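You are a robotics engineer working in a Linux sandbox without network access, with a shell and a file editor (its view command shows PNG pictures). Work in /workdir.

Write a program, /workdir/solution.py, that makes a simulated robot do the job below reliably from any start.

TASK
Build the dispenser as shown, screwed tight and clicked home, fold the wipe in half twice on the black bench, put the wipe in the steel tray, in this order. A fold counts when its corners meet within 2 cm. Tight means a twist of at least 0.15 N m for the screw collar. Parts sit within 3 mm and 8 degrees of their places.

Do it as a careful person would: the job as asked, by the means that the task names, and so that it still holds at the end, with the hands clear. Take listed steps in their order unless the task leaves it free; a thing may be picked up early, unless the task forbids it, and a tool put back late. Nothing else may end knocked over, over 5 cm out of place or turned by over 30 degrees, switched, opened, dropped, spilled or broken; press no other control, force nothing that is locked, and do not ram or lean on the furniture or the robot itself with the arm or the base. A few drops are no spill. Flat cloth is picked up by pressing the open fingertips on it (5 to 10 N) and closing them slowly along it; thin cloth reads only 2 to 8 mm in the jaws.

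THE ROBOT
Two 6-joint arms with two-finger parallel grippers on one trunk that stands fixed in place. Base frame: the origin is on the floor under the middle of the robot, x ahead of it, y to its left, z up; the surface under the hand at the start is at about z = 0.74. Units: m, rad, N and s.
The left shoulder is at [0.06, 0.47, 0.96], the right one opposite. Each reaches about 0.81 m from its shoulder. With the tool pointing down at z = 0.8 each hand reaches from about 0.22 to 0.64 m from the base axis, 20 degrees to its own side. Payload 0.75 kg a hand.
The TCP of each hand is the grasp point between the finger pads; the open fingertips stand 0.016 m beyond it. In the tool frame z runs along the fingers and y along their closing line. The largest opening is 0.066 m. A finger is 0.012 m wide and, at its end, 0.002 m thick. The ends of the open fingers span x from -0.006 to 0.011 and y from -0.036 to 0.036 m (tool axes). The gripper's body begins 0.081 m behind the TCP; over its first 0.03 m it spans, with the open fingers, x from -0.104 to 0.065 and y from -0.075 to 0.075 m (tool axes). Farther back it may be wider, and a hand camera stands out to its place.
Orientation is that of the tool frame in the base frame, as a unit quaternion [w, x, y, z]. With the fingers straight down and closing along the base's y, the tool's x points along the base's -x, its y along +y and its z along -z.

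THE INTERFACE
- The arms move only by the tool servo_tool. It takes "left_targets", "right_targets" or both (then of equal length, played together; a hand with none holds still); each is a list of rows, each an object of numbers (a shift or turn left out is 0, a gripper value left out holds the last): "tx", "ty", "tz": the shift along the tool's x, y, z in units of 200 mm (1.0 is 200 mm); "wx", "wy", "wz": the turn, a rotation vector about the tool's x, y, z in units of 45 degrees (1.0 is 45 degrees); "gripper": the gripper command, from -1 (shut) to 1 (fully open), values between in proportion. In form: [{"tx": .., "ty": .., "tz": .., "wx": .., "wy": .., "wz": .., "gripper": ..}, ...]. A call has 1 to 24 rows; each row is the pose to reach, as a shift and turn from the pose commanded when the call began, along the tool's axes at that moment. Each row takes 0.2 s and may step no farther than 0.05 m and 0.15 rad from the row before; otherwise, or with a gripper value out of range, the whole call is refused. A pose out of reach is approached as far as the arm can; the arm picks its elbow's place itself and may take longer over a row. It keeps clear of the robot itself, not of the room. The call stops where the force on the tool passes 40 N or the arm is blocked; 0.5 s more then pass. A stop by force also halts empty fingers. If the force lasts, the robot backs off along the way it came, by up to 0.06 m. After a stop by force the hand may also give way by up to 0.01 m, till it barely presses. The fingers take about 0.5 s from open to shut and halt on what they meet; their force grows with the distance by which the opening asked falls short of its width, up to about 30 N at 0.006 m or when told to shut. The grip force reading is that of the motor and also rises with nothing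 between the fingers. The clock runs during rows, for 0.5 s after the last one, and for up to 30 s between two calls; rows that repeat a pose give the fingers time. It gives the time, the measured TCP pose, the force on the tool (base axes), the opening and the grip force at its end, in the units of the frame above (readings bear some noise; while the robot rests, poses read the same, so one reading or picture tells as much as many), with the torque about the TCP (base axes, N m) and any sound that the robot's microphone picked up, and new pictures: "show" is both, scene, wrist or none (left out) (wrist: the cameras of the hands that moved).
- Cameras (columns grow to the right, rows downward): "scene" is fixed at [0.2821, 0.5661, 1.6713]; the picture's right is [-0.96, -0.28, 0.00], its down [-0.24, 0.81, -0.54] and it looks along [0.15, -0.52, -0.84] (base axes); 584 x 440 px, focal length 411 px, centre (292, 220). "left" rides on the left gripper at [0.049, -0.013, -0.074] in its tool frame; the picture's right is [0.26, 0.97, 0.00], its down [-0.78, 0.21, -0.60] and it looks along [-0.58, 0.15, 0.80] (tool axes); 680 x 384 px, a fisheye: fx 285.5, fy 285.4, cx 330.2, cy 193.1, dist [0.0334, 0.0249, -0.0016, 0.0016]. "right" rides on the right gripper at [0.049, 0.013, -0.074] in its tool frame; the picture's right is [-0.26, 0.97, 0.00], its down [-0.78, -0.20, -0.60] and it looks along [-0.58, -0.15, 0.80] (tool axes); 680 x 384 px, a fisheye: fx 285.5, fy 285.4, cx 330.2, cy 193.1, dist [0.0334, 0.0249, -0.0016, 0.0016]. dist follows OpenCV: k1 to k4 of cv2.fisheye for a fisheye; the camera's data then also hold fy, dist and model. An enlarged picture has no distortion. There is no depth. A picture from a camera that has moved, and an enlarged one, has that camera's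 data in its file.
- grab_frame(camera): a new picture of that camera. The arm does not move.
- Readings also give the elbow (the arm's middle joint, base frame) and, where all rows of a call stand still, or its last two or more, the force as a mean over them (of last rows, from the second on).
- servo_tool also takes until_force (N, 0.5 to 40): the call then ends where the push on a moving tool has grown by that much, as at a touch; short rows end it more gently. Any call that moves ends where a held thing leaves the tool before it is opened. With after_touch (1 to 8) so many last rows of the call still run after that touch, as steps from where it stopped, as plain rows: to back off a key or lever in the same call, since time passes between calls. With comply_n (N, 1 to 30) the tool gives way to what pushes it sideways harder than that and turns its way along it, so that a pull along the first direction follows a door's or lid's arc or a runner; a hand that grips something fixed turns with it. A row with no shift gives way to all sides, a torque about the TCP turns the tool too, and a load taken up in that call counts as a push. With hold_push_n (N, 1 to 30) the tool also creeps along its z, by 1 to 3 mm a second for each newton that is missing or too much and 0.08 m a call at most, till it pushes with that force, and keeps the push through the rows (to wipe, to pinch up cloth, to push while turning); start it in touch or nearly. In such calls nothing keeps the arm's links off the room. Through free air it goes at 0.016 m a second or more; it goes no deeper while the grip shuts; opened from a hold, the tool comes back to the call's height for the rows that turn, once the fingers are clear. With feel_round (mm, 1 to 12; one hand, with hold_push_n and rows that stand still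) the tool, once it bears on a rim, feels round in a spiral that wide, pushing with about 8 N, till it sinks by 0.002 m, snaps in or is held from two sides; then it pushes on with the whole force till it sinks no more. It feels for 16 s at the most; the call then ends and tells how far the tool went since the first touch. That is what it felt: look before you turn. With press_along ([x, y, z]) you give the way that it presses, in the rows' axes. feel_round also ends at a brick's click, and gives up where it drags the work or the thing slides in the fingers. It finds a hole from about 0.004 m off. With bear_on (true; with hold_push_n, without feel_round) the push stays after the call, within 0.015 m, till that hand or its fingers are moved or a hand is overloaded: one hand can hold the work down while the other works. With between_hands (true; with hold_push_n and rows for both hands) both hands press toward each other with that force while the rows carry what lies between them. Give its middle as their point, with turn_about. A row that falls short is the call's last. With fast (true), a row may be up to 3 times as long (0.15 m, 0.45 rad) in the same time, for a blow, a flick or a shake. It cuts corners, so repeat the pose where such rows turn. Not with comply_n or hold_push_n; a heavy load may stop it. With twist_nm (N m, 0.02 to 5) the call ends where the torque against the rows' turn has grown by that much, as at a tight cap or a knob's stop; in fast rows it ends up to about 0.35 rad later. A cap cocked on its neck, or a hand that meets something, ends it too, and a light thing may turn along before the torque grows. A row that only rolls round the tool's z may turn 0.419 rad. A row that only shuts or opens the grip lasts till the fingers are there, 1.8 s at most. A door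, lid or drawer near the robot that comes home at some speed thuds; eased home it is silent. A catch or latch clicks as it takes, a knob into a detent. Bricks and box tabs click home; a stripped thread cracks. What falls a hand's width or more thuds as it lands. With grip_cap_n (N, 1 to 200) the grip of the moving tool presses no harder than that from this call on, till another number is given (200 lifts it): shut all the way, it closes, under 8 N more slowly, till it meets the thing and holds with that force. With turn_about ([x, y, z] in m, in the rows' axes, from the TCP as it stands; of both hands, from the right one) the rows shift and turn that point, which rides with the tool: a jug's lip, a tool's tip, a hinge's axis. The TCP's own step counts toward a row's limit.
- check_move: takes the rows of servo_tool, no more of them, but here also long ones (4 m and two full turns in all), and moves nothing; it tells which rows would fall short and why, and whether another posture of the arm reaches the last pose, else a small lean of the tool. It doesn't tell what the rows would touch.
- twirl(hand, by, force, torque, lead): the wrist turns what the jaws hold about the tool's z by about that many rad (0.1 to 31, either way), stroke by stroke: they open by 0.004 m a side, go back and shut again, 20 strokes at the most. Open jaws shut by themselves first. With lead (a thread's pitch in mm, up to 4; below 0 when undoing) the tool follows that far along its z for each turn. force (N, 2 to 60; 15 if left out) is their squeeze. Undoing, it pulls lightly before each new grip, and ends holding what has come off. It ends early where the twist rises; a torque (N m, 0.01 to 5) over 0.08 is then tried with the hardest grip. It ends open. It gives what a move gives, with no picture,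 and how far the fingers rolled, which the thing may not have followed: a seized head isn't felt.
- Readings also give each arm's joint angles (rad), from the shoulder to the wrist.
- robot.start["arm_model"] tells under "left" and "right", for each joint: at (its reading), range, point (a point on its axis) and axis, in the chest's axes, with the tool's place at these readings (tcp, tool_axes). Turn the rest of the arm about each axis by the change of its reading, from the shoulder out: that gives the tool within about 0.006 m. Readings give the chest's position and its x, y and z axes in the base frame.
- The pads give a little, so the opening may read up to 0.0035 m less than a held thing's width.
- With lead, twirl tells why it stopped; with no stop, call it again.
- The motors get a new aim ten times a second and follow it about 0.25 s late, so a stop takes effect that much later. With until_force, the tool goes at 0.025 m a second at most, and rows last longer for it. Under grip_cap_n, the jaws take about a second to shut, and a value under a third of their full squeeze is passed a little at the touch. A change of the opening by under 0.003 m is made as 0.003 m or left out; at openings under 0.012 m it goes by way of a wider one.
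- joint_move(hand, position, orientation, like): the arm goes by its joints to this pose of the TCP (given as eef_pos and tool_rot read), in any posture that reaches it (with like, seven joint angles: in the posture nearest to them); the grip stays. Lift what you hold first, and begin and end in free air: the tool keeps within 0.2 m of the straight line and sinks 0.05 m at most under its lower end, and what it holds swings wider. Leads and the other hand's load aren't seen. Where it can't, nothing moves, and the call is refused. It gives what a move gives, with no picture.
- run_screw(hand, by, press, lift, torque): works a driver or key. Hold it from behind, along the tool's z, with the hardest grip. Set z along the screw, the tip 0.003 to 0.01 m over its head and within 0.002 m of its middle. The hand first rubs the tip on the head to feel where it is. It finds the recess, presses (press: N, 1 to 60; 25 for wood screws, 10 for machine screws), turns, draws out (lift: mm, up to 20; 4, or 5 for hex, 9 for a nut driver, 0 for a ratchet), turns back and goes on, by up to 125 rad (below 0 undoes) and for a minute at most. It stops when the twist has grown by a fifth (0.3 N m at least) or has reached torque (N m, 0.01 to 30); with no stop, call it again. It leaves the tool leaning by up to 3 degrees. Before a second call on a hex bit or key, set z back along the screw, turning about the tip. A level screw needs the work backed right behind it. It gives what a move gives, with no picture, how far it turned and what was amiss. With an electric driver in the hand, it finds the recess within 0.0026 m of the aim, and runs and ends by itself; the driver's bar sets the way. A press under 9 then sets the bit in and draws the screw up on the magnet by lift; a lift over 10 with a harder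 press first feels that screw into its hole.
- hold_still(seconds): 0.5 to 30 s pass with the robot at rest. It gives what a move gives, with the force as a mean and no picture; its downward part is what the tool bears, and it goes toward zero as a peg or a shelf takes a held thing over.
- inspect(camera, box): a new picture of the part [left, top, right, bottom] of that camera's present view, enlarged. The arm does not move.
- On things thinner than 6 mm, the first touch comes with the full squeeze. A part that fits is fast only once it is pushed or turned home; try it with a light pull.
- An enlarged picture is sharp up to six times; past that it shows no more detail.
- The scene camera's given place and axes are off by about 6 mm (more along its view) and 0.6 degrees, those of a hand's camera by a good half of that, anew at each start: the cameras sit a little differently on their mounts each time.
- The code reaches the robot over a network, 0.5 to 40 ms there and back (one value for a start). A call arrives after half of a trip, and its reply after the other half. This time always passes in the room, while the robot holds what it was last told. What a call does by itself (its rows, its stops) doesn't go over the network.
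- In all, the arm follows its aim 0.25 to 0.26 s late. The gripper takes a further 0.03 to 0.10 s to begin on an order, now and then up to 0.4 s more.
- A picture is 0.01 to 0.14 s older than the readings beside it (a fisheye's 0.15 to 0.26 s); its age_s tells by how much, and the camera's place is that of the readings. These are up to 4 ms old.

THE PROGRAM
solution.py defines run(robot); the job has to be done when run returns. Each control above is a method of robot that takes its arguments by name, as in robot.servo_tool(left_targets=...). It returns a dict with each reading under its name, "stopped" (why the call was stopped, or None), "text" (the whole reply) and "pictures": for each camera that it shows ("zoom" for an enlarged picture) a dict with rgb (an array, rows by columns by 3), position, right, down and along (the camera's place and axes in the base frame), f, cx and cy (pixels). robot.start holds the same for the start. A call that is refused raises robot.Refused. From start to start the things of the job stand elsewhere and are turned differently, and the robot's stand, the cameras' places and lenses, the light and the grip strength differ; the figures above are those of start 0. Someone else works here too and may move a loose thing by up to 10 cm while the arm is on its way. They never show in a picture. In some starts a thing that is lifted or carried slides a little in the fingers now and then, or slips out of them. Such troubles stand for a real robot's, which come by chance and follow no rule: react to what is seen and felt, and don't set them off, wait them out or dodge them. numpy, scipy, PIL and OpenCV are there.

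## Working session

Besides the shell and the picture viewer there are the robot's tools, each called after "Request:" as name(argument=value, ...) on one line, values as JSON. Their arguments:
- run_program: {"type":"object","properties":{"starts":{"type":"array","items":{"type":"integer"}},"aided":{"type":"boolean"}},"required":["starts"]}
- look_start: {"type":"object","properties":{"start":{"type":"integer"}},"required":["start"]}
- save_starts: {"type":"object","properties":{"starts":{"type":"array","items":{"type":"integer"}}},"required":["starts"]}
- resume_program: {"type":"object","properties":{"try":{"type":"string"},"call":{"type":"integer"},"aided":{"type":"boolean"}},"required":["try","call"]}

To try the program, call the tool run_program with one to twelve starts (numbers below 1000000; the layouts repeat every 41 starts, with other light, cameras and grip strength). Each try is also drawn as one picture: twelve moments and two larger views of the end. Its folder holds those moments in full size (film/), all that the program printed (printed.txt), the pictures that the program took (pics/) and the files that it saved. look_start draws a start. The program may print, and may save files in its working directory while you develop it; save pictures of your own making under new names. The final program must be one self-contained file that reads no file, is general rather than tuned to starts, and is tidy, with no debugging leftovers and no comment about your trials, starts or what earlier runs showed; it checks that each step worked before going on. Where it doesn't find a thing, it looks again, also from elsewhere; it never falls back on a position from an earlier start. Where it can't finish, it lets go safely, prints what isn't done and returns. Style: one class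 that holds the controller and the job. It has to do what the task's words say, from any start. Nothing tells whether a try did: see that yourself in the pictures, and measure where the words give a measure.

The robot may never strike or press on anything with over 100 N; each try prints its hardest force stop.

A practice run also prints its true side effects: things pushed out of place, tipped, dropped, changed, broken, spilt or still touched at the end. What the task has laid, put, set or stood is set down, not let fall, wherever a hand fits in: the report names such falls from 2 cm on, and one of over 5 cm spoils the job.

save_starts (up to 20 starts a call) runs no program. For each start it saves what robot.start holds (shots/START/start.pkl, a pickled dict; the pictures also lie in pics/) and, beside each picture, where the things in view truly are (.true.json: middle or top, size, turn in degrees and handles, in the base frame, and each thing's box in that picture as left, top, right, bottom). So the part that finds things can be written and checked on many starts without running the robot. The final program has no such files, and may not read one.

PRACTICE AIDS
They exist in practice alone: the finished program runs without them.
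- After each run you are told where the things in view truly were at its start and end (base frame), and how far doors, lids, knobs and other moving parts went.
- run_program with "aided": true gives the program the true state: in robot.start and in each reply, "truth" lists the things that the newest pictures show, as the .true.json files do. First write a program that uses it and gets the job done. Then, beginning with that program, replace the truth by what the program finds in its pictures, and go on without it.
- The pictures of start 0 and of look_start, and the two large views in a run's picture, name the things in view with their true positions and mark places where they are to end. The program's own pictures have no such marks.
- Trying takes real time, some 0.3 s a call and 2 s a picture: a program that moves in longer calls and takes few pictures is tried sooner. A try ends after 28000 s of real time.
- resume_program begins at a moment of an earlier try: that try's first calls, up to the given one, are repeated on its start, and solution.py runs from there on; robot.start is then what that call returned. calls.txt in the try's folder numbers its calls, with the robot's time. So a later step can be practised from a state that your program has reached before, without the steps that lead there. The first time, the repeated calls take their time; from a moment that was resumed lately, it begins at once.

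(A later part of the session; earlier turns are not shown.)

View /workdir/tmp/a.png

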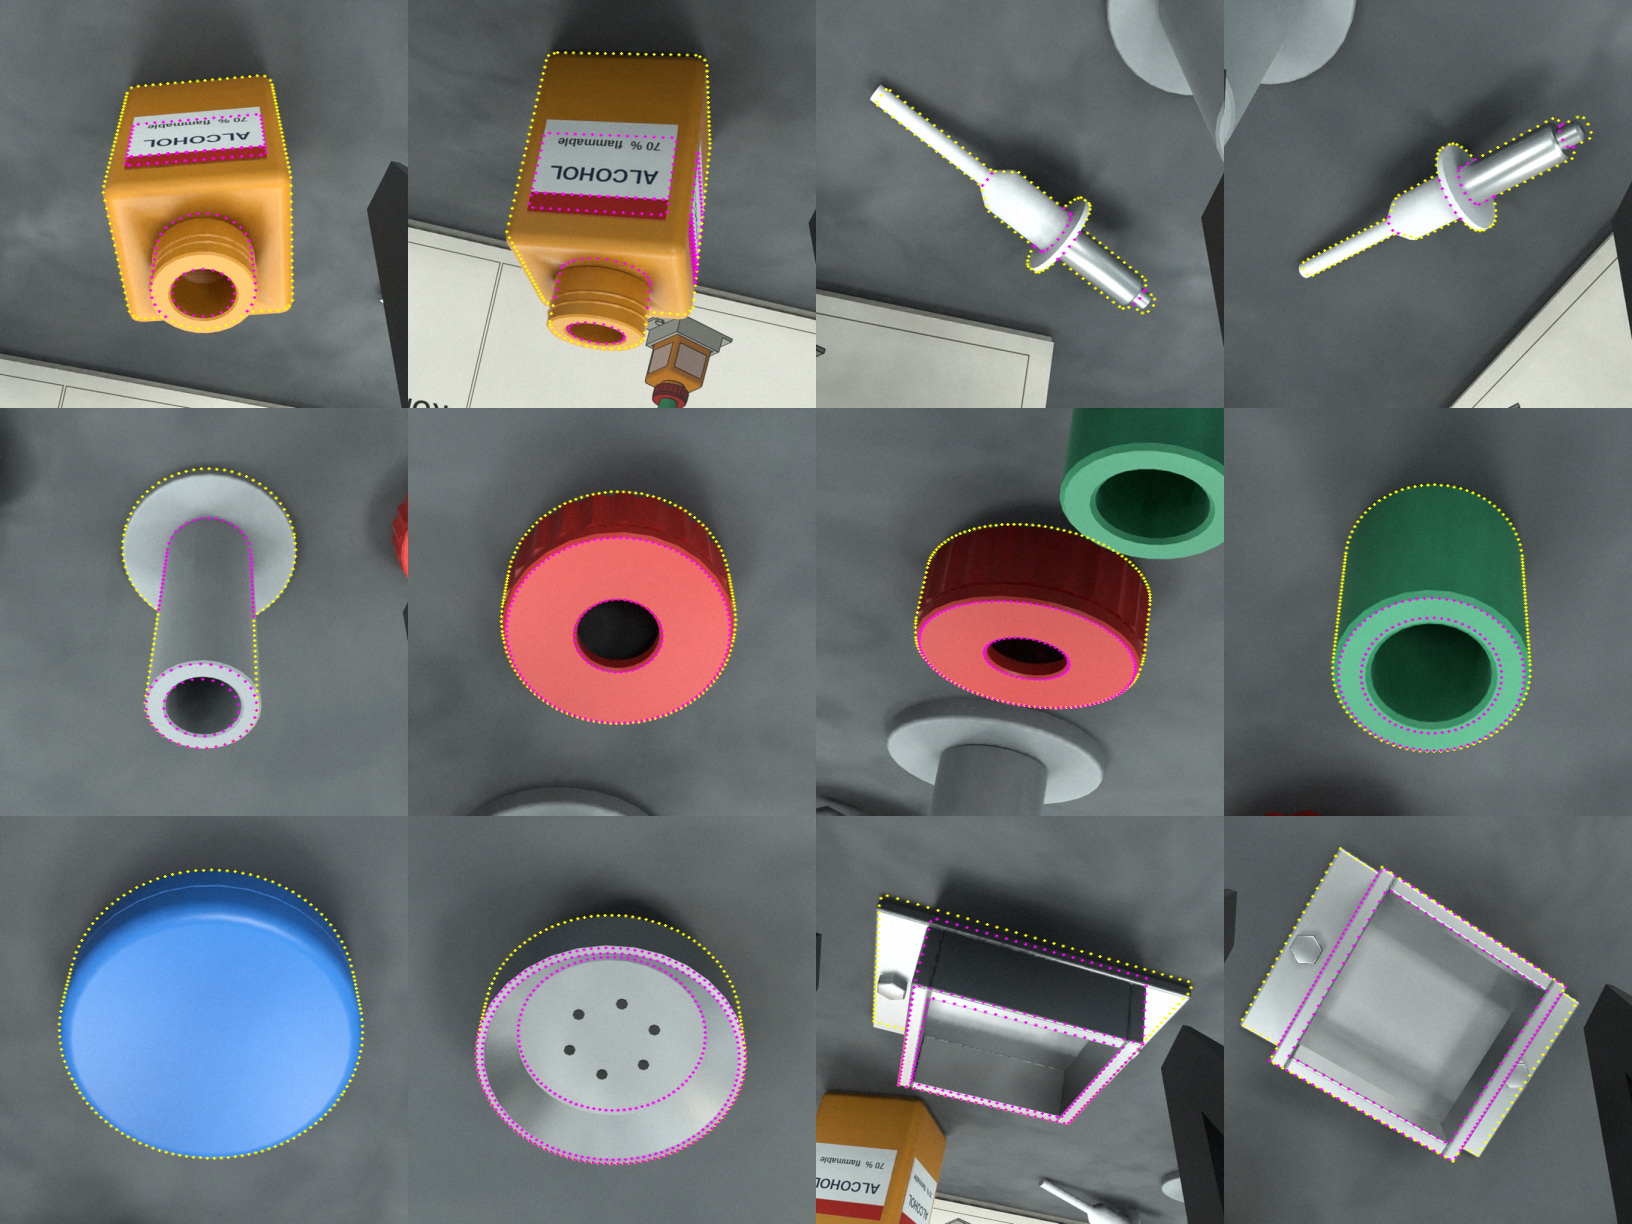

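```bash
cd /workdir && ls && wc -l src/*.py tools/*.py && cat src/00_head.py src/05_shapes.py src/06_parts.py src/10_class.py
```

```text
dev
pics
runs
shots
solution.py
src
start0
tmp
tools
   83 src/00_head.py
   49 src/05_shapes.py
    3 src/06_parts.py
   19 src/10_class.py
  178 src/20_arm.py
  199 src/30_vision.py
   86 tools/ba.py
    6 tools/build.py
  531 tools/core.py
   29 tools/kin.py
   15 tools/lay.py
   17 tools/models.py
   15 tools/mont.py
   19 tools/off.py
 1249 total
"""Build the alcohol dispenser, fold the wipe twice and lay it in the steel tray.

Poses are 4 x 4 matrices in the base frame; units are m, rad and N.
"""
from types import SimpleNamespace as Record

import cv2
import numpy as np
from scipy import ndimage
from scipy.spatial import ConvexHull
from scipy.spatial.transform import Rotation

X, Y, Z = np.eye(3)
BENCH = 0.74                # height of the bench top
FINGERTIP = 0.016           # how far the fingertips stand beyond the TCP
OPENING = 0.066             # largest opening of the jaws
ROW_KEYS = ('tx', 'ty', 'tz', 'wx', 'wy', 'wz')


def unit(v):
    v = np.asarray(v, float)
    return v / np.maximum(np.linalg.norm(v, axis=-1, keepdims=True), 1e-12)


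def norm(v):
    return np.linalg.norm(v, axis=-1)


def wrap(angle, period=2 * np.pi):
    return (angle + period / 2) % period - period / 2


def heading(angle):
    return np.array([np.cos(angle), np.sin(angle), 0.0])


def azimuth(v):
    return np.arctan2(v[1], v[0])


def turn(vector):
    """Rotation matrix of a rotation vector."""
    return cv2.Rodrigues(np.asarray(vector, float))[0]


def turn_vector(matrix):
    return Rotation.from_matrix(matrix).as_rotvec()


def pose(position=(0, 0, 0), rotation=np.eye(3)):
    T = np.eye(4)
    T[:3, :3], T[:3, 3] = rotation, position
    return T


def inverse(T):
    return pose(-T[:3, :3].T @ T[:3, 3], T[:3, :3].T)


def apply(T, points):
    return np.asarray(points) @ T[:3, :3].T + T[:3, 3]


def shifted(T, shift):
    return pose(T[:3, 3] + shift, T[:3, :3])


def turned(T, vector, centre=None):
    """The pose turned by a rotation vector (base axes) about a point, by default its own origin."""
    centre = T[:3, 3] if centre is None else centre
    R = turn(vector)
    return pose(centre + R @ (T[:3, 3] - centre), R @ T[:3, :3])


def swing(a, b):
    """Shortest rotation vector that takes direction a to direction b."""
    axis = np.cross(a, b)
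    return unit(axis) * np.arctan2(norm(axis), np.dot(a, b))


def downward(yaw, lean=0.0, toward=0.0):
    """Tool axes with the fingers down, turned by yaw, the fingers then leant toward an azimuth."""
    return turn(np.cross(heading(toward), Z) * lean) @ turn(Z * yaw) @ np.diag([-1.0, 1.0, -1.0])


def ring(z, radius, half=(0, 0), centre=(0, 0), count=48):
    """A circle at height z, or a rectangle with corners of that radius; given in mm."""
    angles = (np.arange(count) + 0.5) * 2 * np.pi / count
    spokes = np.c_[np.cos(angles), np.sin(angles)]
    return np.c_[spokes * radius + np.sign(spokes) * half + centre, np.full(count, z)] / 1000


def lathe(*profile, half=(0, 0)):
    """Vertices of a convex body from (z, radius) pairs in mm."""
    return np.vstack([ring(z, radius, half) for z, radius in profile])


def block(xs, ys, zs):
    return np.array([[x, y, z] for x in xs for y in ys for z in zs]) / 1000


def faces(vertices):
    return np.unique(ConvexHull(vertices).equations.round(6), axis=0)


def shape(bodies, lines=(), sunk=(), mouth=None, middle=0.0, hue=None):
    """Convex bodies, the edges drawn on them, and edges seen only through a round mouth (z, radius)."""
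    corners = np.vstack(bodies)
    return Record(bodies=bodies, faces=[faces(body) for body in bodies], lines=list(lines), sunk=list(sunk),
                  mouth=mouth, middle=Z * middle, hue=hue, size=norm(corners - Z * middle).max())


def pierces(planes, points, eye, skin=0.00015, behind=0.0):
    """Which lines of sight, from the eye to the points and so far behind them, pass through a convex body."""
    way = eye - points
    height = points @ planes[:, :3].T + planes[:, 3] + skin
    slope = way @ planes[:, :3].T
    cut = -height / np.where(np.abs(slope) < 1e-12, 1e-12, slope)
    enter = np.maximum(np.where(slope <= -1e-12, cut, -np.inf).max(1), -behind / norm(way))
    leave = np.minimum(np.where(slope > -1e-12, cut, np.inf).min(1), 1.0)
    return enter < leave


def resample(loop, spacing):
    """Evenly spaced points and tangents along a closed polygon."""
    steps = np.roll(loop, -1, axis=0) - loop
    ends = np.cumsum(norm(steps))
    count = max(8, int(ends[-1] / spacing))
    along = (np.arange(count) + 0.5) * ends[-1] / count
    i = np.searchsorted(ends, along)
    tangents = unit(steps[i])
    return loop[i] + steps[i] - tangents * (ends[i] - along)[:, None], tangents


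FINGER_FACES = [faces(np.vstack([block((-6, 6), (0, 2), (16,)), block((-16, 16), (0, 22), (-50,))]))]


# What may be wrong with an arm's readings, as standard deviations: joint zeros, place of the shoulder,
# place and turn of the camera on the hand.
ARM_ERRORS = np.array([0.012, 0.008, 0.008, 0.04, 0.04, 0.045] + [0.007] * 3 + [0.004] * 3 + [0.006] * 3)


class DispenserJob:
    """The controller and the job."""

    def __init__(self, robot):
        self.robot = robot
        self.left, self.right = self.arms = [self.describe_arm(name) for name in ('left', 'right')]

    @staticmethod
    def given_pose(picture):
        axes = np.array([picture['right'], picture['down'], picture['along']]).T
        return pose(picture['position'], Rotation.from_matrix(axes).as_matrix())
```

```bash
cd /workdir && cat src/20_arm.py src/30_vision.py
```

```text
    # ------------------------------------------------------------------ kinematics

    def describe_arm(self, name):
        """Geometry, friction estimate and calibration of one arm."""
        start = self.robot.start
        model = start['arm_model'][name]
        used = [0, 1, 3, 4, 5, 6]
        at = np.array(model['at'])[used]
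        axes = np.array(model['axis'])[used]
        _, shoulder, elbow, _, wrist, _ = np.array(model['point'])[used]
        upper, fore, hand = elbow - shoulder, wrist - elbow, np.array(model['tcp']) - wrist
        arm = Record(
            name=name, shoulder=shoulder + start['chest position'], lengths=norm([upper, fore, hand]),
            crook=np.arctan2(upper[:2] @ unit((wrist - shoulder)[:2]), upper[2]) - at[1],
            signs=np.sign([axes[0, 2], 1, 1, axes[3] @ fore, 1, axes[5] @ hand]),
            limits=np.array(model['range'])[used],
            sag=np.array([0, -0.009, -0.004, 0, 0, 0]),                     # middle of each joint's dead band
            play=np.array([0.0065, 0.012, 0.009, 0.003, 0.0025, 0.0055]),   # half of its width
            unsure=np.zeros(6, bool),                                       # joints whose command isn't known
            errors=np.zeros(len(ARM_ERRORS)), held=None, rested=True)
        self.note_readings(arm, start)
        arm.command = arm.q + arm.sag
        arm.mount = inverse(self.forward(arm, arm.q)) @ self.given_pose(start['pictures'][name])
        return arm

    @staticmethod
    def forward(arm, q):
        """Tool pose at these joint angles."""
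        upper, fore, hand = arm.lengths
        a, b = q[1] + arm.crook, q[1] + q[2]
        waist = turn(Z * q[0])
        R = waist @ turn(Y * b) @ turn(Z * q[3]) @ turn(Y * q[4]) @ turn(Z * q[5])
        wrist = waist @ [upper * np.sin(a) + fore * np.sin(b), 0, upper * np.cos(a) + fore * np.cos(b)]
        return pose(arm.shoulder + wrist + hand * R[:, 2], R)

    @staticmethod
    def backward(arm, T):
        """Joint angles (elbow up, wrist bent down) for a tool pose; the arm is stretched if it is too far."""
        upper, fore, hand = arm.lengths
        wrist = T[:3, 3] - hand * T[:3, 2] - arm.shoulder
        reach = min(norm(wrist), upper + fore - 1e-6)
        zenith = np.arctan2(norm(wrist[:2]), wrist[2])
        a = zenith - np.arccos((upper ** 2 + reach ** 2 - fore ** 2) / (2 * upper * reach))
        b = zenith + np.arccos((fore ** 2 + reach ** 2 - upper ** 2) / (2 * fore * reach))
        W = (turn(Z * azimuth(wrist)) @ turn(Y * b)).T @ T[:3, :3]
        return np.array([azimuth(wrist), a - arm.crook, b - a + arm.crook, np.arctan2(W[1, 2], W[0, 2]),
                         np.arccos(np.clip(W[2, 2], -1, 1)), np.arctan2(W[2, 1], -W[2, 0])])

    def tool(self, arm, q=None, errors=None):
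        """Where the tool truly is at these (or the present) joint readings."""
        q = arm.q if q is None else q
        errors = arm.errors if errors is None else errors
        return shifted(self.forward(arm, q + errors[:6]), errors[6:9])

    def joints(self, arm, T):
        """The joint readings at which the tool truly has this pose."""
        return self.backward(arm, shifted(T, -arm.errors[6:9])) - arm.errors[:6]

    def strain(self, arm, T):
        """How awkward a pose is for the arm: 0 is easy, 1 or more is not to be used."""
        q = self.joints(arm, T)
        bend = q[2] - arm.crook
        room = np.minimum(q - arm.limits[:, 0], arm.limits[:, 1] - q)
        room[2] = 1.0
        return max(0.0, (0.75 - bend) / 0.45, (bend - 2.2) / 0.35, (0.75 - q[4]) / 0.45, (0.4 - room.min()) / 0.33)

    # ------------------------------------------------------------------ motion

    def note_readings(self, arm, reply):
        w, x, y, z = reply[arm.name + '_tool_rot']
        arm.q = self.backward(arm, pose(reply[arm.name + '_eef_pos'], Rotation.from_quat([x, y, z, w]).as_matrix()))
        arm.width = reply[arm.name + '_grip_width']
        arm.force = np.array(reply.get(arm.name + '_mean force', reply[arm.name + '_contact_force']))
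        arm.torque = np.array(reply[arm.name + '_ft_torque'])

    def call(self, control, **arguments):
        """Use one of the robot's controls and note what it reads afterwards."""
        reply = getattr(self.robot, control)(**arguments)
        for arm in self.arms:
            self.note_readings(arm, reply)
        return reply

    def drive(self, moves, free=True, relax=False, **options):
        """Play joint paths of equal length, given as (arm, joint rows, openings or None).

        Each joint is aimed past its target by its dead band. In free air what is left over teaches the band;
        with relax the aim ends in the middle of the band, where the joint doesn't creep.
        """
        plans = []
        for arm, path, openings in moves:
            way = np.vstack([arm.q, path])
            index = np.arange(1, len(way))
            ahead = way[np.minimum(index + 2, len(path))] - way[np.maximum(index - 3, 0)]
            push = np.clip(ahead / 0.0015, -1, 1) ** 3
            aims = way[1:] + arm.sag + arm.play * push
            if relax:
                aims = np.vstack([aims, aims[-1], way[-1] + arm.sag])
            plans.append((arm, aims, openings, way[-1], push[-1]))
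        for first in range(0, len(plans[0][1]), 24):
            targets = {}
            for arm, aims, openings, _, _ in plans:
                origin = inverse(self.forward(arm, arm.command))
                rows = targets[arm.name + '_targets'] = []
                for i, aim in enumerate(aims[first:first + 24], first):
                    step = origin @ self.forward(arm, aim)
                    values = np.r_[step[:3, 3] / 0.2, turn_vector(step[:3, :3]) / (np.pi / 4)]
                    rows.append(dict(zip(ROW_KEYS, values.tolist())))
                    if openings is not None:
                        rows[-1]['gripper'] = self.grip_value(np.take(openings, i, mode='clip'))
            reply = self.call('servo_tool', **targets, **options)
            for arm, aims, _, _, _ in plans:
                arm.command, arm.rested = aims[first:first + 24][-1].copy(), relax
            if reply['stopped']:
                break
        for arm, _, _, goal, push in plans:
            if reply['stopped'] or 'hold_push_n' in options:
                self.forget_command(arm)
            elif free:
                self.learn_friction(arm, goal - arm.q, push)
        return reply

    @staticmethod
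    def grip_value(opening):
        return float(np.clip(2 * opening / OPENING - 1, -1, 1))

    @staticmethod
    def forget_command(arm):
        """The robot has changed its own aim: take it to be where the arm stands."""
        arm.command = arm.q + arm.sag
        arm.unsure[:] = True

    @staticmethod
    def learn_friction(arm, miss, push):
        moved = np.abs(push) > 0.9
        lost = moved & arm.unsure
        arm.command[lost] -= np.clip(miss[lost], -0.08, 0.08)
        arm.unsure[moved] = False
        miss = np.clip(miss, -0.015, 0.015) * (moved & ~lost)
        arm.sag += 0.5 * miss
        arm.play = np.clip(arm.play + 0.12 * miss * push, 0.001, 0.02)

    def line(self, arm, goal, start=None, speed=0.04, rows=None):
        """Joint rows along the straight line to a pose, easing off at the end; speed is the longest step."""
        start = self.tool(arm) if start is None else start
        shift, rotation = goal[:3, 3] - start[:3, 3], turn_vector(goal[:3, :3] @ start[:3, :3].T)
        steps = self.eased(rows or max(norm(shift) / min(speed, 0.034), norm(rotation) / 0.105))
        return np.array([self.joints(arm, turned(shifted(start, shift * s), rotation * s)) for s in steps])

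    @staticmethod
    def eased(length):
        """Fractions of a way that is so many full steps long, with short first and last steps."""
        steps = np.r_[0.6, np.ones(max(0, int(np.ceil(length - 1.4)))), 0.6, 0.2]
        return np.cumsum(steps) / steps.sum()

    def move(self, arm, goal, opening=None, speed=0.04, **options):
        return self.drive([(arm, self.line(arm, goal, speed=speed), opening)], **options)

    def settle(self, arm, goal, tolerance=0.0005, height=0.0015, point=(0, 0, 0), tries=6):
        """Bring a point of the tool to its place; the last millimetre is made by the smooth wrist joints."""
        for attempt in range(tries + 1):
            now = self.tool(arm)
            miss = apply(goal, point) - apply(now, point)
            tilt = norm(turn_vector(goal[:3, :3] @ now[:3, :3].T))
            if attempt == tries or (norm(miss[:2]) < tolerance and abs(miss[2]) < height and tilt < 0.02):
                return miss
            nudges = np.eye(6)[3:5]
            effect = np.array([apply(self.tool(arm, arm.q + n * 1e-3), point) - apply(now, point) for n in nudges]).T * 1e3
            amount = np.linalg.solve(effect[:2].T @ effect[:2] + 1e-4 * np.eye(2), effect[:2].T @ miss[:2])
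            rest = miss - effect @ amount
            if norm(miss[:2]) < 0.0016 and norm(rest[:2]) < tolerance / 2 and abs(rest[2]) < height and tilt < 0.016:
                self.drive([(arm, [arm.q + amount @ nudges], None)], relax=True)
            else:
                self.move(arm, goal, speed=0.015, relax=True)

    def jaws(self, arm, opening, **options):
        """Open or shut the jaws where the hand stands."""
        rows = [{'gripper': self.grip_value(opening)}] * 2
        return self.call('servo_tool', **{arm.name + '_targets': rows}, **options)

    # ------------------------------------------------------------------ cameras

    def make_view(self, arm, picture):
        """A hand camera's picture with the readings that belong to it."""
        q = self.backward(arm, self.given_pose(picture) @ inverse(arm.mount))
        return Record(arm=arm, q=q, width=arm.width, rgb=picture['rgb'], dist=picture.get('dist'),
                      focal=np.array([picture['f'], picture.get('fy', picture['f'])]),
                      centre=np.array([picture['cx'], picture['cy']]) - 0.5, pose=self.camera(arm, q))

    def camera(self, arm, q=None, errors=None):
        """Where the hand's camera truly is."""
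        errors = arm.errors if errors is None else errors
        return self.tool(arm, q, errors) @ turned(shifted(arm.mount, errors[9:12]), errors[12:15])

    @staticmethod
    def project(view, points):
        p = apply(inverse(view.pose), points)
        if view.dist is None:
            return p[..., :2] / np.maximum(p[..., 2:], 1e-6) * view.focal + view.centre
        angle = np.arctan2(norm(p[..., :2]), p[..., 2])
        bent = angle * np.polyval([*view.dist[::-1], 1.0], angle ** 2)
        return unit(p[..., :2]) * bent[..., None] * view.focal + view.centre

    @staticmethod
    def rays(view, pixels):
        """Directions (base axes) in which these pixels look."""
        p = (np.asarray(pixels, float) - view.centre) / view.focal
        if view.dist is None:
            angle = np.arctan(norm(p))
        else:
            table = np.linspace(0, 1.5, 600)
            angle = np.interp(norm(p), table * np.polyval([*view.dist[::-1], 1.0], table ** 2), table)
        local = np.concatenate([unit(p) * np.sin(angle)[..., None], np.cos(angle)[..., None]], axis=-1)
        return local @ view.pose[:3, :3].T

    def on_plane(self, view, pixels, height):
        rays, eye = self.rays(view, pixels), view.pose[:3, 3]
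        return eye + rays * ((height - eye[2]) / np.minimum(rays[..., 2:], -0.02))

    def in_sight(self, view, points, margin=3):
        """Which points lie in the picture and not behind the hand's own fingers."""
        pixels = self.project(view, points)
        rows, columns = view.rgb.shape[:2]
        seen = np.all((pixels > margin) & (pixels < np.array([columns, rows]) - 1 - margin), axis=-1)
        seen &= unit(points - view.pose[:3, 3]) @ view.pose[:3, 2] > np.cos(1.08)
        to_tool = inverse(self.tool(view.arm, view.q))
        local, eye = apply(to_tool, points), apply(to_tool, view.pose[:3, 3])
        for side in (1, -1):
            for planes in FINGER_FACES:
                mirror, gap = np.array([1, side, 1]), Y * view.width / 2
                seen &= ~pierces(planes, local * mirror - gap, eye * mirror - gap, skin=-0.001)
        return seen

    @staticmethod
    def tint(rgb, hue):
        """How strongly (0 to 1) pixels have a hue, given as (degrees, tolerance)."""
        hsv = cv2.cvtColor(np.asarray(rgb, np.float32), cv2.COLOR_RGB2HSV)
        near = np.clip(2 - np.abs(wrap(hsv[..., 0] - hue[0], 360)) / hue[1] * 1.5, 0, 1)
        return near * hsv[..., 1] * hsv[..., 2] / (hsv[..., 2] + 15)

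    # ------------------------------------------------------------------ fitting shapes to pictures

    def edges(self, view, form, T, others=(), count=130):
        """Visible edge points of a shape, their tangents (both in its frame), and which of them outline it."""
        eye = apply(inverse(T), view.pose[:3, 3])
        axes = turn(swing(Z, unit(form.middle - eye)))
        spacing = 2 * np.pi * form.size / count
        pieces = []
        for body in form.bodies:
            flat = (body - eye) @ axes
            hull = cv2.convexHull((flat[:, :2] / flat[:, 2:] * 1000).astype(np.float32), returnPoints=False)[:, 0]
            pieces.append(resample(body[hull], spacing))
        pieces += [resample(line, spacing) for line in form.lines + form.sunk]
        source = np.concatenate([np.full(len(points), i) for i, (points, _) in enumerate(pieces)])
        points, tangents = (np.vstack(each) for each in zip(*pieces))
        seen, outline = np.ones(len(points), bool), source < len(form.bodies)
        for i, planes in enumerate(form.faces):
            seen &= ~pierces(planes, points, eye)
            outline &= (source == i) | ~pierces(planes, points, eye, skin=-0.0003, behind=1.0)
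        if form.sunk:
            height, radius = form.mouth
            through = points + (eye - points) * ((height - points[:, 2]) / (eye[2] - points[:, 2]))[:, None]
            sunk = source >= len(form.bodies) + len(form.lines)
            seen[sunk] = (norm(through[sunk, :2]) < radius) & (eye[2] > height)
        placed = apply(T, points)
        seen &= self.in_sight(view, placed)
        for other, place in others:
            local = inverse(place)
            for planes in other.faces:
                seen &= ~pierces(planes, apply(local, placed), apply(local, view.pose[:3, 3]))
        return Record(points=points[seen], tangents=tangents[seen], outline=outline[seen], source=source[seen])

    def edge_pixels(self, view, edges, T):
        """Where edge points fall in the picture, and their normals, which point outward on the outline."""
        pixels = self.project(view, apply(T, edges.points))
        along = unit(self.project(view, apply(T, edges.points + edges.tangents * 1e-4)) - pixels)
        return pixels, np.c_[along[:, 1], -along[:, 0]]

    def search(self, view, form, guesses, reach, others=()):
        """Slide each guessed pose over the picture, by up to reach; give the one that meets the edges best."""
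        eye = view.pose[:3, 3]
        scale = view.focal[0] / norm(apply(guesses[0], form.middle) - eye)
        shrink = min(1.0, 1 / (scale * max(0.0005, reach / 30)))
        small = cv2.resize(view.rgb, None, fx=shrink, fy=shrink, interpolation=cv2.INTER_AREA).astype(np.float32)
        small = cv2.GaussianBlur(small, (0, 0), 0.7)
        span = int(np.ceil(reach * scale * shrink))
        fields = self.edge_directions(small)
        if form.hue:
            tint = self.tint(small, form.hue)
            slope = np.dstack([cv2.Sobel(tint, -1, 1, 0), cv2.Sobel(tint, -1, 0, 1)]) / 8
            fields = np.dstack([fields, -slope / (norm(slope)[..., None] + 0.04)])
        fields = np.pad(fields, ((span + 1, span + 1), (span + 1, span + 1), (0, 0)))
        best = (-np.inf, guesses[0])
        for T in guesses:
            edges = self.edges(view, form, T, others, count=80)
            if len(edges.points) < 12:
                continue
            pixels, normals = self.edge_pixels(view, edges, T)
            weights = np.c_[normals[:, 0] ** 2 - normals[:, 1] ** 2, 2 * normals[:, 0] * normals[:, 1]]
            if form.hue:
                weights = np.c_[weights * ~edges.outline[:, None], 2 * normals * edges.outline[:, None]]
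            total = np.zeros((2 * span + 1, 2 * span + 1), np.float32)
            for (u, v), weight in zip(np.round((pixels + 0.5) * shrink + 0.5).astype(int), weights.astype(np.float32)):
                total += fields[v:v + 2 * span + 1, u:u + 2 * span + 1] @ weight
            score = total.max() / (len(pixels) + 10)
            if score > best[0]:
                v, u = np.unravel_index(total.argmax(), total.shape)
                middle = apply(T, form.middle)
                ray = self.rays(view, self.project(view, middle) + (np.array([u, v]) - span) / shrink)
                best = (score, shifted(T, eye + ray * norm(middle - eye) - middle))
        return best[1]

    @staticmethod
    def edge_directions(image, contrast=3.0):
        """Edge strength (0 to 1) times the cosine and sine of twice the edge normal's angle."""
        gx, gy = cv2.Sobel(image, -1, 1, 0) / 8, cv2.Sobel(image, -1, 0, 1) / 8
        field = np.dstack([(gx * gx - gy * gy).mean(2), (2 * gx * gy).mean(2)])
        return field / (norm(field)[..., None] + contrast ** 2)

    def find_edges(self, view, form, edges, pixels, normals, window):
        """For each edge point: how far along its normal (pixels) the picture shows an edge, and how clearly."""
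        if not hasattr(view, 'smooth'):
            view.smooth = cv2.GaussianBlur(view.rgb.astype(np.float32), (0, 0), 1.0 if view.dist is None else 0.6)
        offsets = np.arange(-np.ceil(window) - 1.5, np.ceil(window) + 1.6, 0.5)
        colours = 0
        for aside in (-1.5, 0, 1.5):
            grid = (pixels + aside * normals[:, ::-1] * [1, -1])[:, None] + offsets[:, None] * normals[:, None]
            colours += cv2.remap(view.smooth, grid.astype(np.float32), None, cv2.INTER_LINEAR,
                                 borderMode=cv2.BORDER_REPLICATE) / 3
        slope = norm(colours[:, 2:] - colours[:, :-2]) / np.sqrt(3)
        clear = slope / (slope + 3.0)
        if form.hue:
            tint = self.tint(colours, form.hue)
            fall = ndimage.maximum_filter1d(np.maximum(tint[:, :-2] - tint[:, 2:], 0), 3, axis=1)
            clear = np.where(edges.outline[:, None], fall / (fall + 0.04), clear)
        before, here, after = slope[:, :-2], slope[:, 1:-1], slope[:, 2:]
        clear = clear[:, 1:-1] * ((here >= before) & (here > after))
        offsets = offsets[2:-2]
        pick = np.arange(len(pixels)), (clear * np.exp(-0.5 * (offsets / window) ** 2)).argmax(1)
        curve = np.minimum(before[pick] - 2 * here[pick] + after[pick], -1e-6)
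        return offsets[pick[1]] + 0.5 * np.clip((before[pick] - after[pick]) / (2 * curve), -0.5, 0.5), clear[pick]

    def fit(self, views, form, guess, spread, start=None, axes=np.eye(3), others=()):
        """Refine a pose on the edges in the views.

        spread holds the guess's standard deviations along and about the given axes. The result tells which
        share of the shape's visible edges the pictures bear out.
        """
        T = guess if start is None else start
        both = np.kron(np.eye(2), axes)
        prior = both @ np.diag(1 / np.square(spread)) @ both.T
        for slack in (0.002, 0.0015, 0.001, 0.0007, 0.0005, 0.0004):
            middle = apply(T, form.middle)
            effects, misses, clears, windows = [], [], [], []
            for view in views:
                edges = self.edges(view, form, T, others)
                if len(edges.points) < 12:
                    continue
                pixels, normals = self.edge_pixels(view, edges, T)
                window = max(1.5, slack * view.focal[0] / norm(middle - view.pose[:3, 3]))
                miss, clear = self.find_edges(view, form, edges, pixels, normals, window)
                points = apply(T, edges.points)
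                pull = np.array([((self.project(view, points + axis * 1e-4) - pixels) * normals).sum(1) * 1e4
                                 for axis in (X, Y, Z)]).T
                effects.append(np.c_[pull, np.cross(points - middle, pull)])
                misses.append(miss), clears.append(clear), windows.append(np.full(len(miss), window))
            if not effects:
                return Record(pose=T, support=0.0, count=0)
            effect, miss, clear, window = map(np.concatenate, (effects, misses, clears, windows))
            drift = np.r_[middle - apply(guess, form.middle), turn_vector(T[:3, :3] @ guess[:3, :3].T)]
            step = np.zeros(6)
            for softness in (1.0, 0.5, 0.3, 0.2):
                weight = 0.3 * clear ** 2 / (1 + ((miss - effect @ step) / np.maximum(window * softness, 0.5)) ** 2) ** 2
                step = np.linalg.solve(effect.T @ (effect * weight[:, None]) + prior,
                                       effect.T @ (weight * miss) - prior @ drift)
            T = shifted(turned(T, step[3:], middle), step[:3])
        borne = (clear > 0.3) & (np.abs(miss - effect @ step) < np.maximum(0.8, window * 0.6))
        return Record(pose=T, support=borne.mean(), count=len(miss))
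```

```bash
cd /workdir && cat tools/build.py tools/off.py tools/models.py tmp/f1.py; cat dev/cloth1.py; ls dev tmp runs
```

```text
import sys,glob
s=''.join(open(f).read() for f in sorted(glob.glob('/workdir/src/*.py')))
open('/workdir/tools/core.py','w').write(s)
for d in sys.argv[1:]: s+='\n\n'+open(f'/workdir/dev/{d}.py').read()
open('/workdir/solution.py','w').write(s)
compile(s,'solution.py','exec')
import sys,pickle,json,time; sys.path.insert(0,'/workdir/tools')
import core
from core import *
np.set_printoptions(precision=4,suppress=True,linewidth=200)
def job(path):
    st=pickle.load(open(path,'rb'));return DispenserJob(Record(start=st))
def draw(j,view,items,scale=1,im=None,others=()):
    if im is None: im=cv2.resize(view.rgb[...,::-1],None,fx=scale,fy=scale,interpolation=cv2.INTER_AREA if scale<1 else cv2.INTER_CUBIC).copy()
    for form,T in items:
        e=j.edges(view,form,T,others)
        if not len(e.points):continue
        px,n=j.edge_pixels(view,e,T)
        for p,o in zip(px,e.outline): cv2.circle(im,tuple(np.round(((p+.5)*scale-.5)*16).astype(int).tolist()),14,(0,255,255) if o else (255,0,255),-1,cv2.LINE_AA,4)
    return im
def grid(ims,cols,out):
    ims=list(ims);h=max(i.shape[0] for i in ims);w=max(i.shape[1] for i in ims)
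    ims=[np.pad(i,((0,h-i.shape[0]),(0,w-i.shape[1]),(0,0))) for i in ims]
    while len(ims)%cols:ims.append(ims[0]*0)
    cv2.imwrite(out,np.vstack([np.hstack(ims[i:i+cols]) for i in range(0,len(ims),cols)]))
from off import *
def label(w,a,b,c,h):
    o=[]
    for k in range(4):
        R=turn(Z*k*np.pi/2)
        o+= [np.array([[h,-w,a],[h,w,a],[h,w,b],[h,-w,b]])/1000@R.T,np.array([[h,-w,b],[h,w,b],[h,w,c],[h,-w,c]])/1000@R.T]
    return o
M={
'dispenser bottle':([22,4,68,14,14.3,86,8.5,20,33,54,59],lambda a,r,h,rn,rt,H,rh,w,l0,l1,l2:shape([lathe((0,r-2),(2,r),(h-2,r),(h,r-1.5),half=(a,a)),lathe((h,rn),(H-1,rt),(H,rt-1))],[ring(H,rh)]+label(w,l0,l1,l2,a+r+0.1),middle=0.043,hue=(34,14))),
'dispenser pump':([3,70,29,22,8,14.5,2.5,6.5,36,3.5,43],lambda rt,L,c0,c1,rb,rf,t,rs,S,rn,N:shape([lathe((-L,rt),(-c0,rt)),lathe((-c0,rt),(-c1,rb),(0,rb)),lathe((0,rf),(t,rf)),lathe((t,rs),(S-1,rs),(S,rs-1)),lathe((S,rn),(N-0.8,rn),(N,rn-0.8))],middle=-0.0135)),
'pump stand':([28,4,13.5,79,9],lambda rb,hb,r,h,rh:shape([lathe((0,rb),(hb-1,rb),(hb,rb-1)),lathe((hb,r),(h-.5,r),(h,r-.5))],[ring(h-.2,r-.2),ring(h,rh)],middle=0.04)),
'screw collar':([20.2,19.7,14,19,7.5,6.8],lambda rr,r,h,rt,rh,ri:shape([lathe((0,rr),(h-3,rr),(h-0.7,r),(h,rt))],[ring(h,rt),ring(h,rh)],middle=0.007,hue=(0,16))),
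'travel lock sleeve':([11,25,10.3,7.8,0.5],lambda r,h,rt,rh,b:shape([lathe((0,r-b),(b,r),(h-r+rt,r),(h,rt))],[ring(h,rt),ring(h,rh)],middle=0.0125,hue=(152,25))),
'dust cover':([27,15,2,27],lambda r,h,e,rb:shape([lathe((0,rb),(h-e,r),(h-e*.3,r-e*.3),(h,r-e))],middle=0.0075,hue=(214,20))),
'pump dish':([23.5,20,22.5,9,17,12,8,1],lambda r,h,ri,z0,rf,zf,rp,rs:shape([lathe((0,7),(z0,r),(h,r))],[ring(h,r),ring(h,ri)],[ring(zf,rf)],mouth=(h/1000,ri/1000-.0005),middle=0.015)),
'nest':([31,45,3,31,27,25],lambda a,b,t,o,i,h:shape([block((-a,a),(-b,b),(0,t)),block((-o,o),(-o,o),(t,h))],[ring(h,0,(o,o),count=4),ring(h,0,(i,i),count=4)],middle=0.015)),
}
import sys;sys.path.insert(0,'tools')
from models import *
j=job('shots/0/start.pkl');L=j.left
L.errors[:]=np.array([0,1,-1,4,-6,-28,-2,3,2,3,3,-4,0,-2,0])*1e-3
S=[s for s in pickle.load(open('runs/005_start0/shots.pkl','rb'))]
T={t['name']:t for t in json.load(open('shots/0/pics/000_scene.true.json'))['things']};T['nest']=dict(centre=[0.46,0.25,0.75],yaw=0)
ims=[];out=[]
for s in S:
    n=s['name']
    if n=='fingers':continue
    v=j.make_view(L,s['pic']);form=M[n][1](*M[n][0]);t=T[n]
    G=pose([*t['centre'][:2],BENCH],turn(Z*np.radians(t['yaw'])));gs=[G]
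    if 'er pump' in n:
        gs=[]
        for a in np.radians(np.arange(40,80,4)):
            R=turn(Z*a)@turn(Y*np.radians(81));gs.append(pose(t['centre']-R@form.middle,R))
    t0=time.time();st=j.search(v,form,gs,0.015);t1=time.time()
    G=shifted(st,Z*(gs[0][2,3]-st[2,3]))
    f=j.fit([v],form,G,[.02,.02,.001,.01,.01,.2],start=st)
    print(n,np.round(apply(f.pose,form.middle)*1000,1),np.round(f.pose[:3,2],3),'%.2f %d  %.2fs %.2fs'%(f.support,f.count,t1-t0,time.time()-t1))
    ims.append(draw(j,v,[(form,f.pose)],0.6));out.append(f.pose)
pickle.dump(out,open('tmp/poses.pkl','wb'))
grid([ims[i] for i in(0,2,3,4,7,10,13,15,20,25,32,33)],4,'tmp/a.png')
np.set_printoptions(precision=4,suppress=True,linewidth=200)
def run(robot):
    j=DispenserJob(robot);L,R=j.arms;n=[0]
    sc=robot.start['pictures']['scene'];C=j.given_pose(sc)
    def snap(tag,c=(0.46,-0.08,0.78),size=0.25):
        d=apply(inverse(C),c);u=sc['cx']+sc['f']*d[0]/d[2];v=sc['cy']+sc['f']*d[1]/d[2];h=size/d[2]*sc['f']
        r=robot.inspect(camera='scene',box=[float(x) for x in(max(0,u-h),max(0,v-h),min(584,u+h),min(440,v+h))])
        cv2.imwrite('s%02d_%s.png'%(n[0],tag),r['pictures']['zoom']['rgb'][...,::-1]);n[0]+=1
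        w=[t for t in r.get('truth',[]) if t['name']=='wipe'];print(tag,w and {k:w[0][k] for k in w[0] if k not in('name','corners')});return w and w[0]
    j.drive([(L,j.line(L,pose([0.45,0.25,0.93],downward(0)),rows=8),None),(R,j.line(R,pose([0.45,-0.25,0.93],downward(0)),rows=8),None)])
    rng=np.random.default_rng(0)
    for i in range(8):
        g=pose([0.45,0.25,0.93]+rng.normal(0,0.012,3),downward(0));o=[]
        for k in range(5):
            m=j.settle(L,g,tries=1,tolerance=0.0003);o.append(np.round(m*1000,1))
            if norm(m[:2])<0.0003 and abs(m[2])<0.0015:break
        print(*o,'|',np.round(L.sag*1000),np.round(L.play*1000))
    w=[t for t in robot.start['truth'] if t['name']=='wipe'][0];nl,nr,fr,fl=np.array(w['own_corners'])
    def at(arm,p,yaw,lean):
        Rm=downward(yaw,lean,azimuth(p-arm.shoulder));return pose(p-Rm[:,2]*FINGERTIP,Rm)
    def pinch(arm,T):
        j.move(arm,shifted(T,Z*0.05),opening=0.05);j.move(arm,shifted(T,Z*0.012))
        r=j.move(arm,shifted(T,-Z*0.02),speed=0.004,until_force=5,free=False);print('touch',r['stopped'],r['text'][-200:],apply(j.tool(arm),Z*FINGERTIP),arm.force)
        pa=(j.tool(arm)[:3,:3].T@-Z).tolist()
        rows=[{'gripper':j.grip_value(o)} for o in np.r_[0.05,0.05,0.05,0.05,np.linspace(0.05,0,11)[1:],0,0]]
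        try:r=j.call('servo_tool',**{arm.name+'_targets':rows},hold_push_n=7,press_along=pa)
        except robot.Refused as e:
            print(e);r=j.call('servo_tool',**{arm.name+'_targets':rows},hold_push_n=7)
        j.forget_command(arm)
        print('pinch',r['stopped'],r['text'][-200:],apply(j.tool(arm),Z*FINGERTIP),arm.force,arm.width)
        j.move(arm,shifted(T,Z*0.015));print(arm.width,apply(j.tool(arm),Z*FINGERTIP))
    ex=unit(fl-nl);ey=unit(nl-nr)
    a={'left':fl-ex*0.025-ey*0.025,'right':fr-ex*0.025+ey*0.025};b={'left':nl+ex*0.025-ey*0.025,'right':nr+ex*0.025+ey*0.025}
    T0={}
    for arm in j.arms:
        p=a[arm.name];T0[arm.name]=at(arm,p,azimuth(p-arm.shoulder),0.45 if arm is L else 0.25);print(j.strain(arm,T0[arm.name]));pinch(arm,T0[arm.name])
    snap('pinched')
    for s0,s1 in((0.03,0.3),(0.3,0.6),(0.6,0.97)):
        j.drive([(arm,np.array([j.joints(arm,shifted(T0[arm.name],(b[arm.name]-a[arm.name])*(1-np.cos(np.pi*s))/2+Z*0.115*np.sin(np.pi*s))) for s in np.linspace(s0,s1,12)]),None) for arm in j.arms]);snap('arc')
    for arm in j.arms:j.jaws(arm,0.03)
    snap('open')
    j.drive([(arm,j.line(arm,shifted(j.tool(arm),Z*0.08),rows=6),None) for arm in j.arms])
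    j.drive([(L,j.line(L,pose([0.4,0.55,0.93],downward(0)),rows=16),None),(R,j.line(R,pose([0.4,-0.35,0.93],downward(0)),rows=16),None)])
    w=snap('fold1',(0.4,-0.03,0.74),0.18)
    p=nl+ex*0.075-ey*0.025;q=nr+ex*0.075+ey*0.025
    j.move(R,shifted(at(R,p,np.pi/2,0.45),Z*0.1));T=at(R,p,azimuth(p-R.shoulder),0.45);pinch(R,T);snap('pinch2')
    for s0,s1 in((0.03,0.3),(0.3,0.6),(0.6,0.97)):
        j.drive([(R,np.array([j.joints(R,shifted(T,(q-p)*(1-np.cos(np.pi*s))/2+Z*0.115*np.sin(np.pi*s))) for s in np.linspace(s0,s1,12)]),None)]);snap('arc',(0.4,-0.03,0.78),0.18)
    j.jaws(R,0.03);j.move(R,shifted(j.tool(R),Z*0.08));j.move(R,pose([0.4,-0.35,0.93],downward(0)));w=snap('fold2',(0.38,-0.1,0.74),0.12)
    p=nr+ex*0.075+ey*0.03;T=at(R,p,np.pi/2,0.0);j.move(R,shifted(T,Z*0.1));pinch(R,T);j.move(R,shifted(T,Z*0.17),speed=0.015);snap('lift',(0.38,-0.15,0.8),0.15)
    j.move(R,pose([0.46,-0.27,0.92],T[:3,:3]),speed=0.015);j.move(R,pose([0.46,-0.28,0.87],T[:3,:3]),speed=0.015);snap('over',(0.45,-0.3,0.8),0.15)
    j.move(R,pose([0.46,-0.385,0.775],T[:3,:3]),speed=0.01);snap('down',(0.45,-0.3,0.8),0.15)
    j.jaws(R,0.04);j.move(R,shifted(j.tool(R),Z*0.1));j.move(R,pose([0.3,-0.55,0.93],downward(0)));snap('end',(0.46,-0.33,0.75),0.14)
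dev:
cloth1.py

runs:
001_start0
003_start0
004_start0
004_start41
004_start82
005_start0
006_start11
006_start15
006_start8
007_start8
008_start0

tmp:
a.png
an1.py
an2.py
an3.py
an4.py
an5.py
an6.py
an7.py
an8.py
b.png
f1.py
poses.pkl
```

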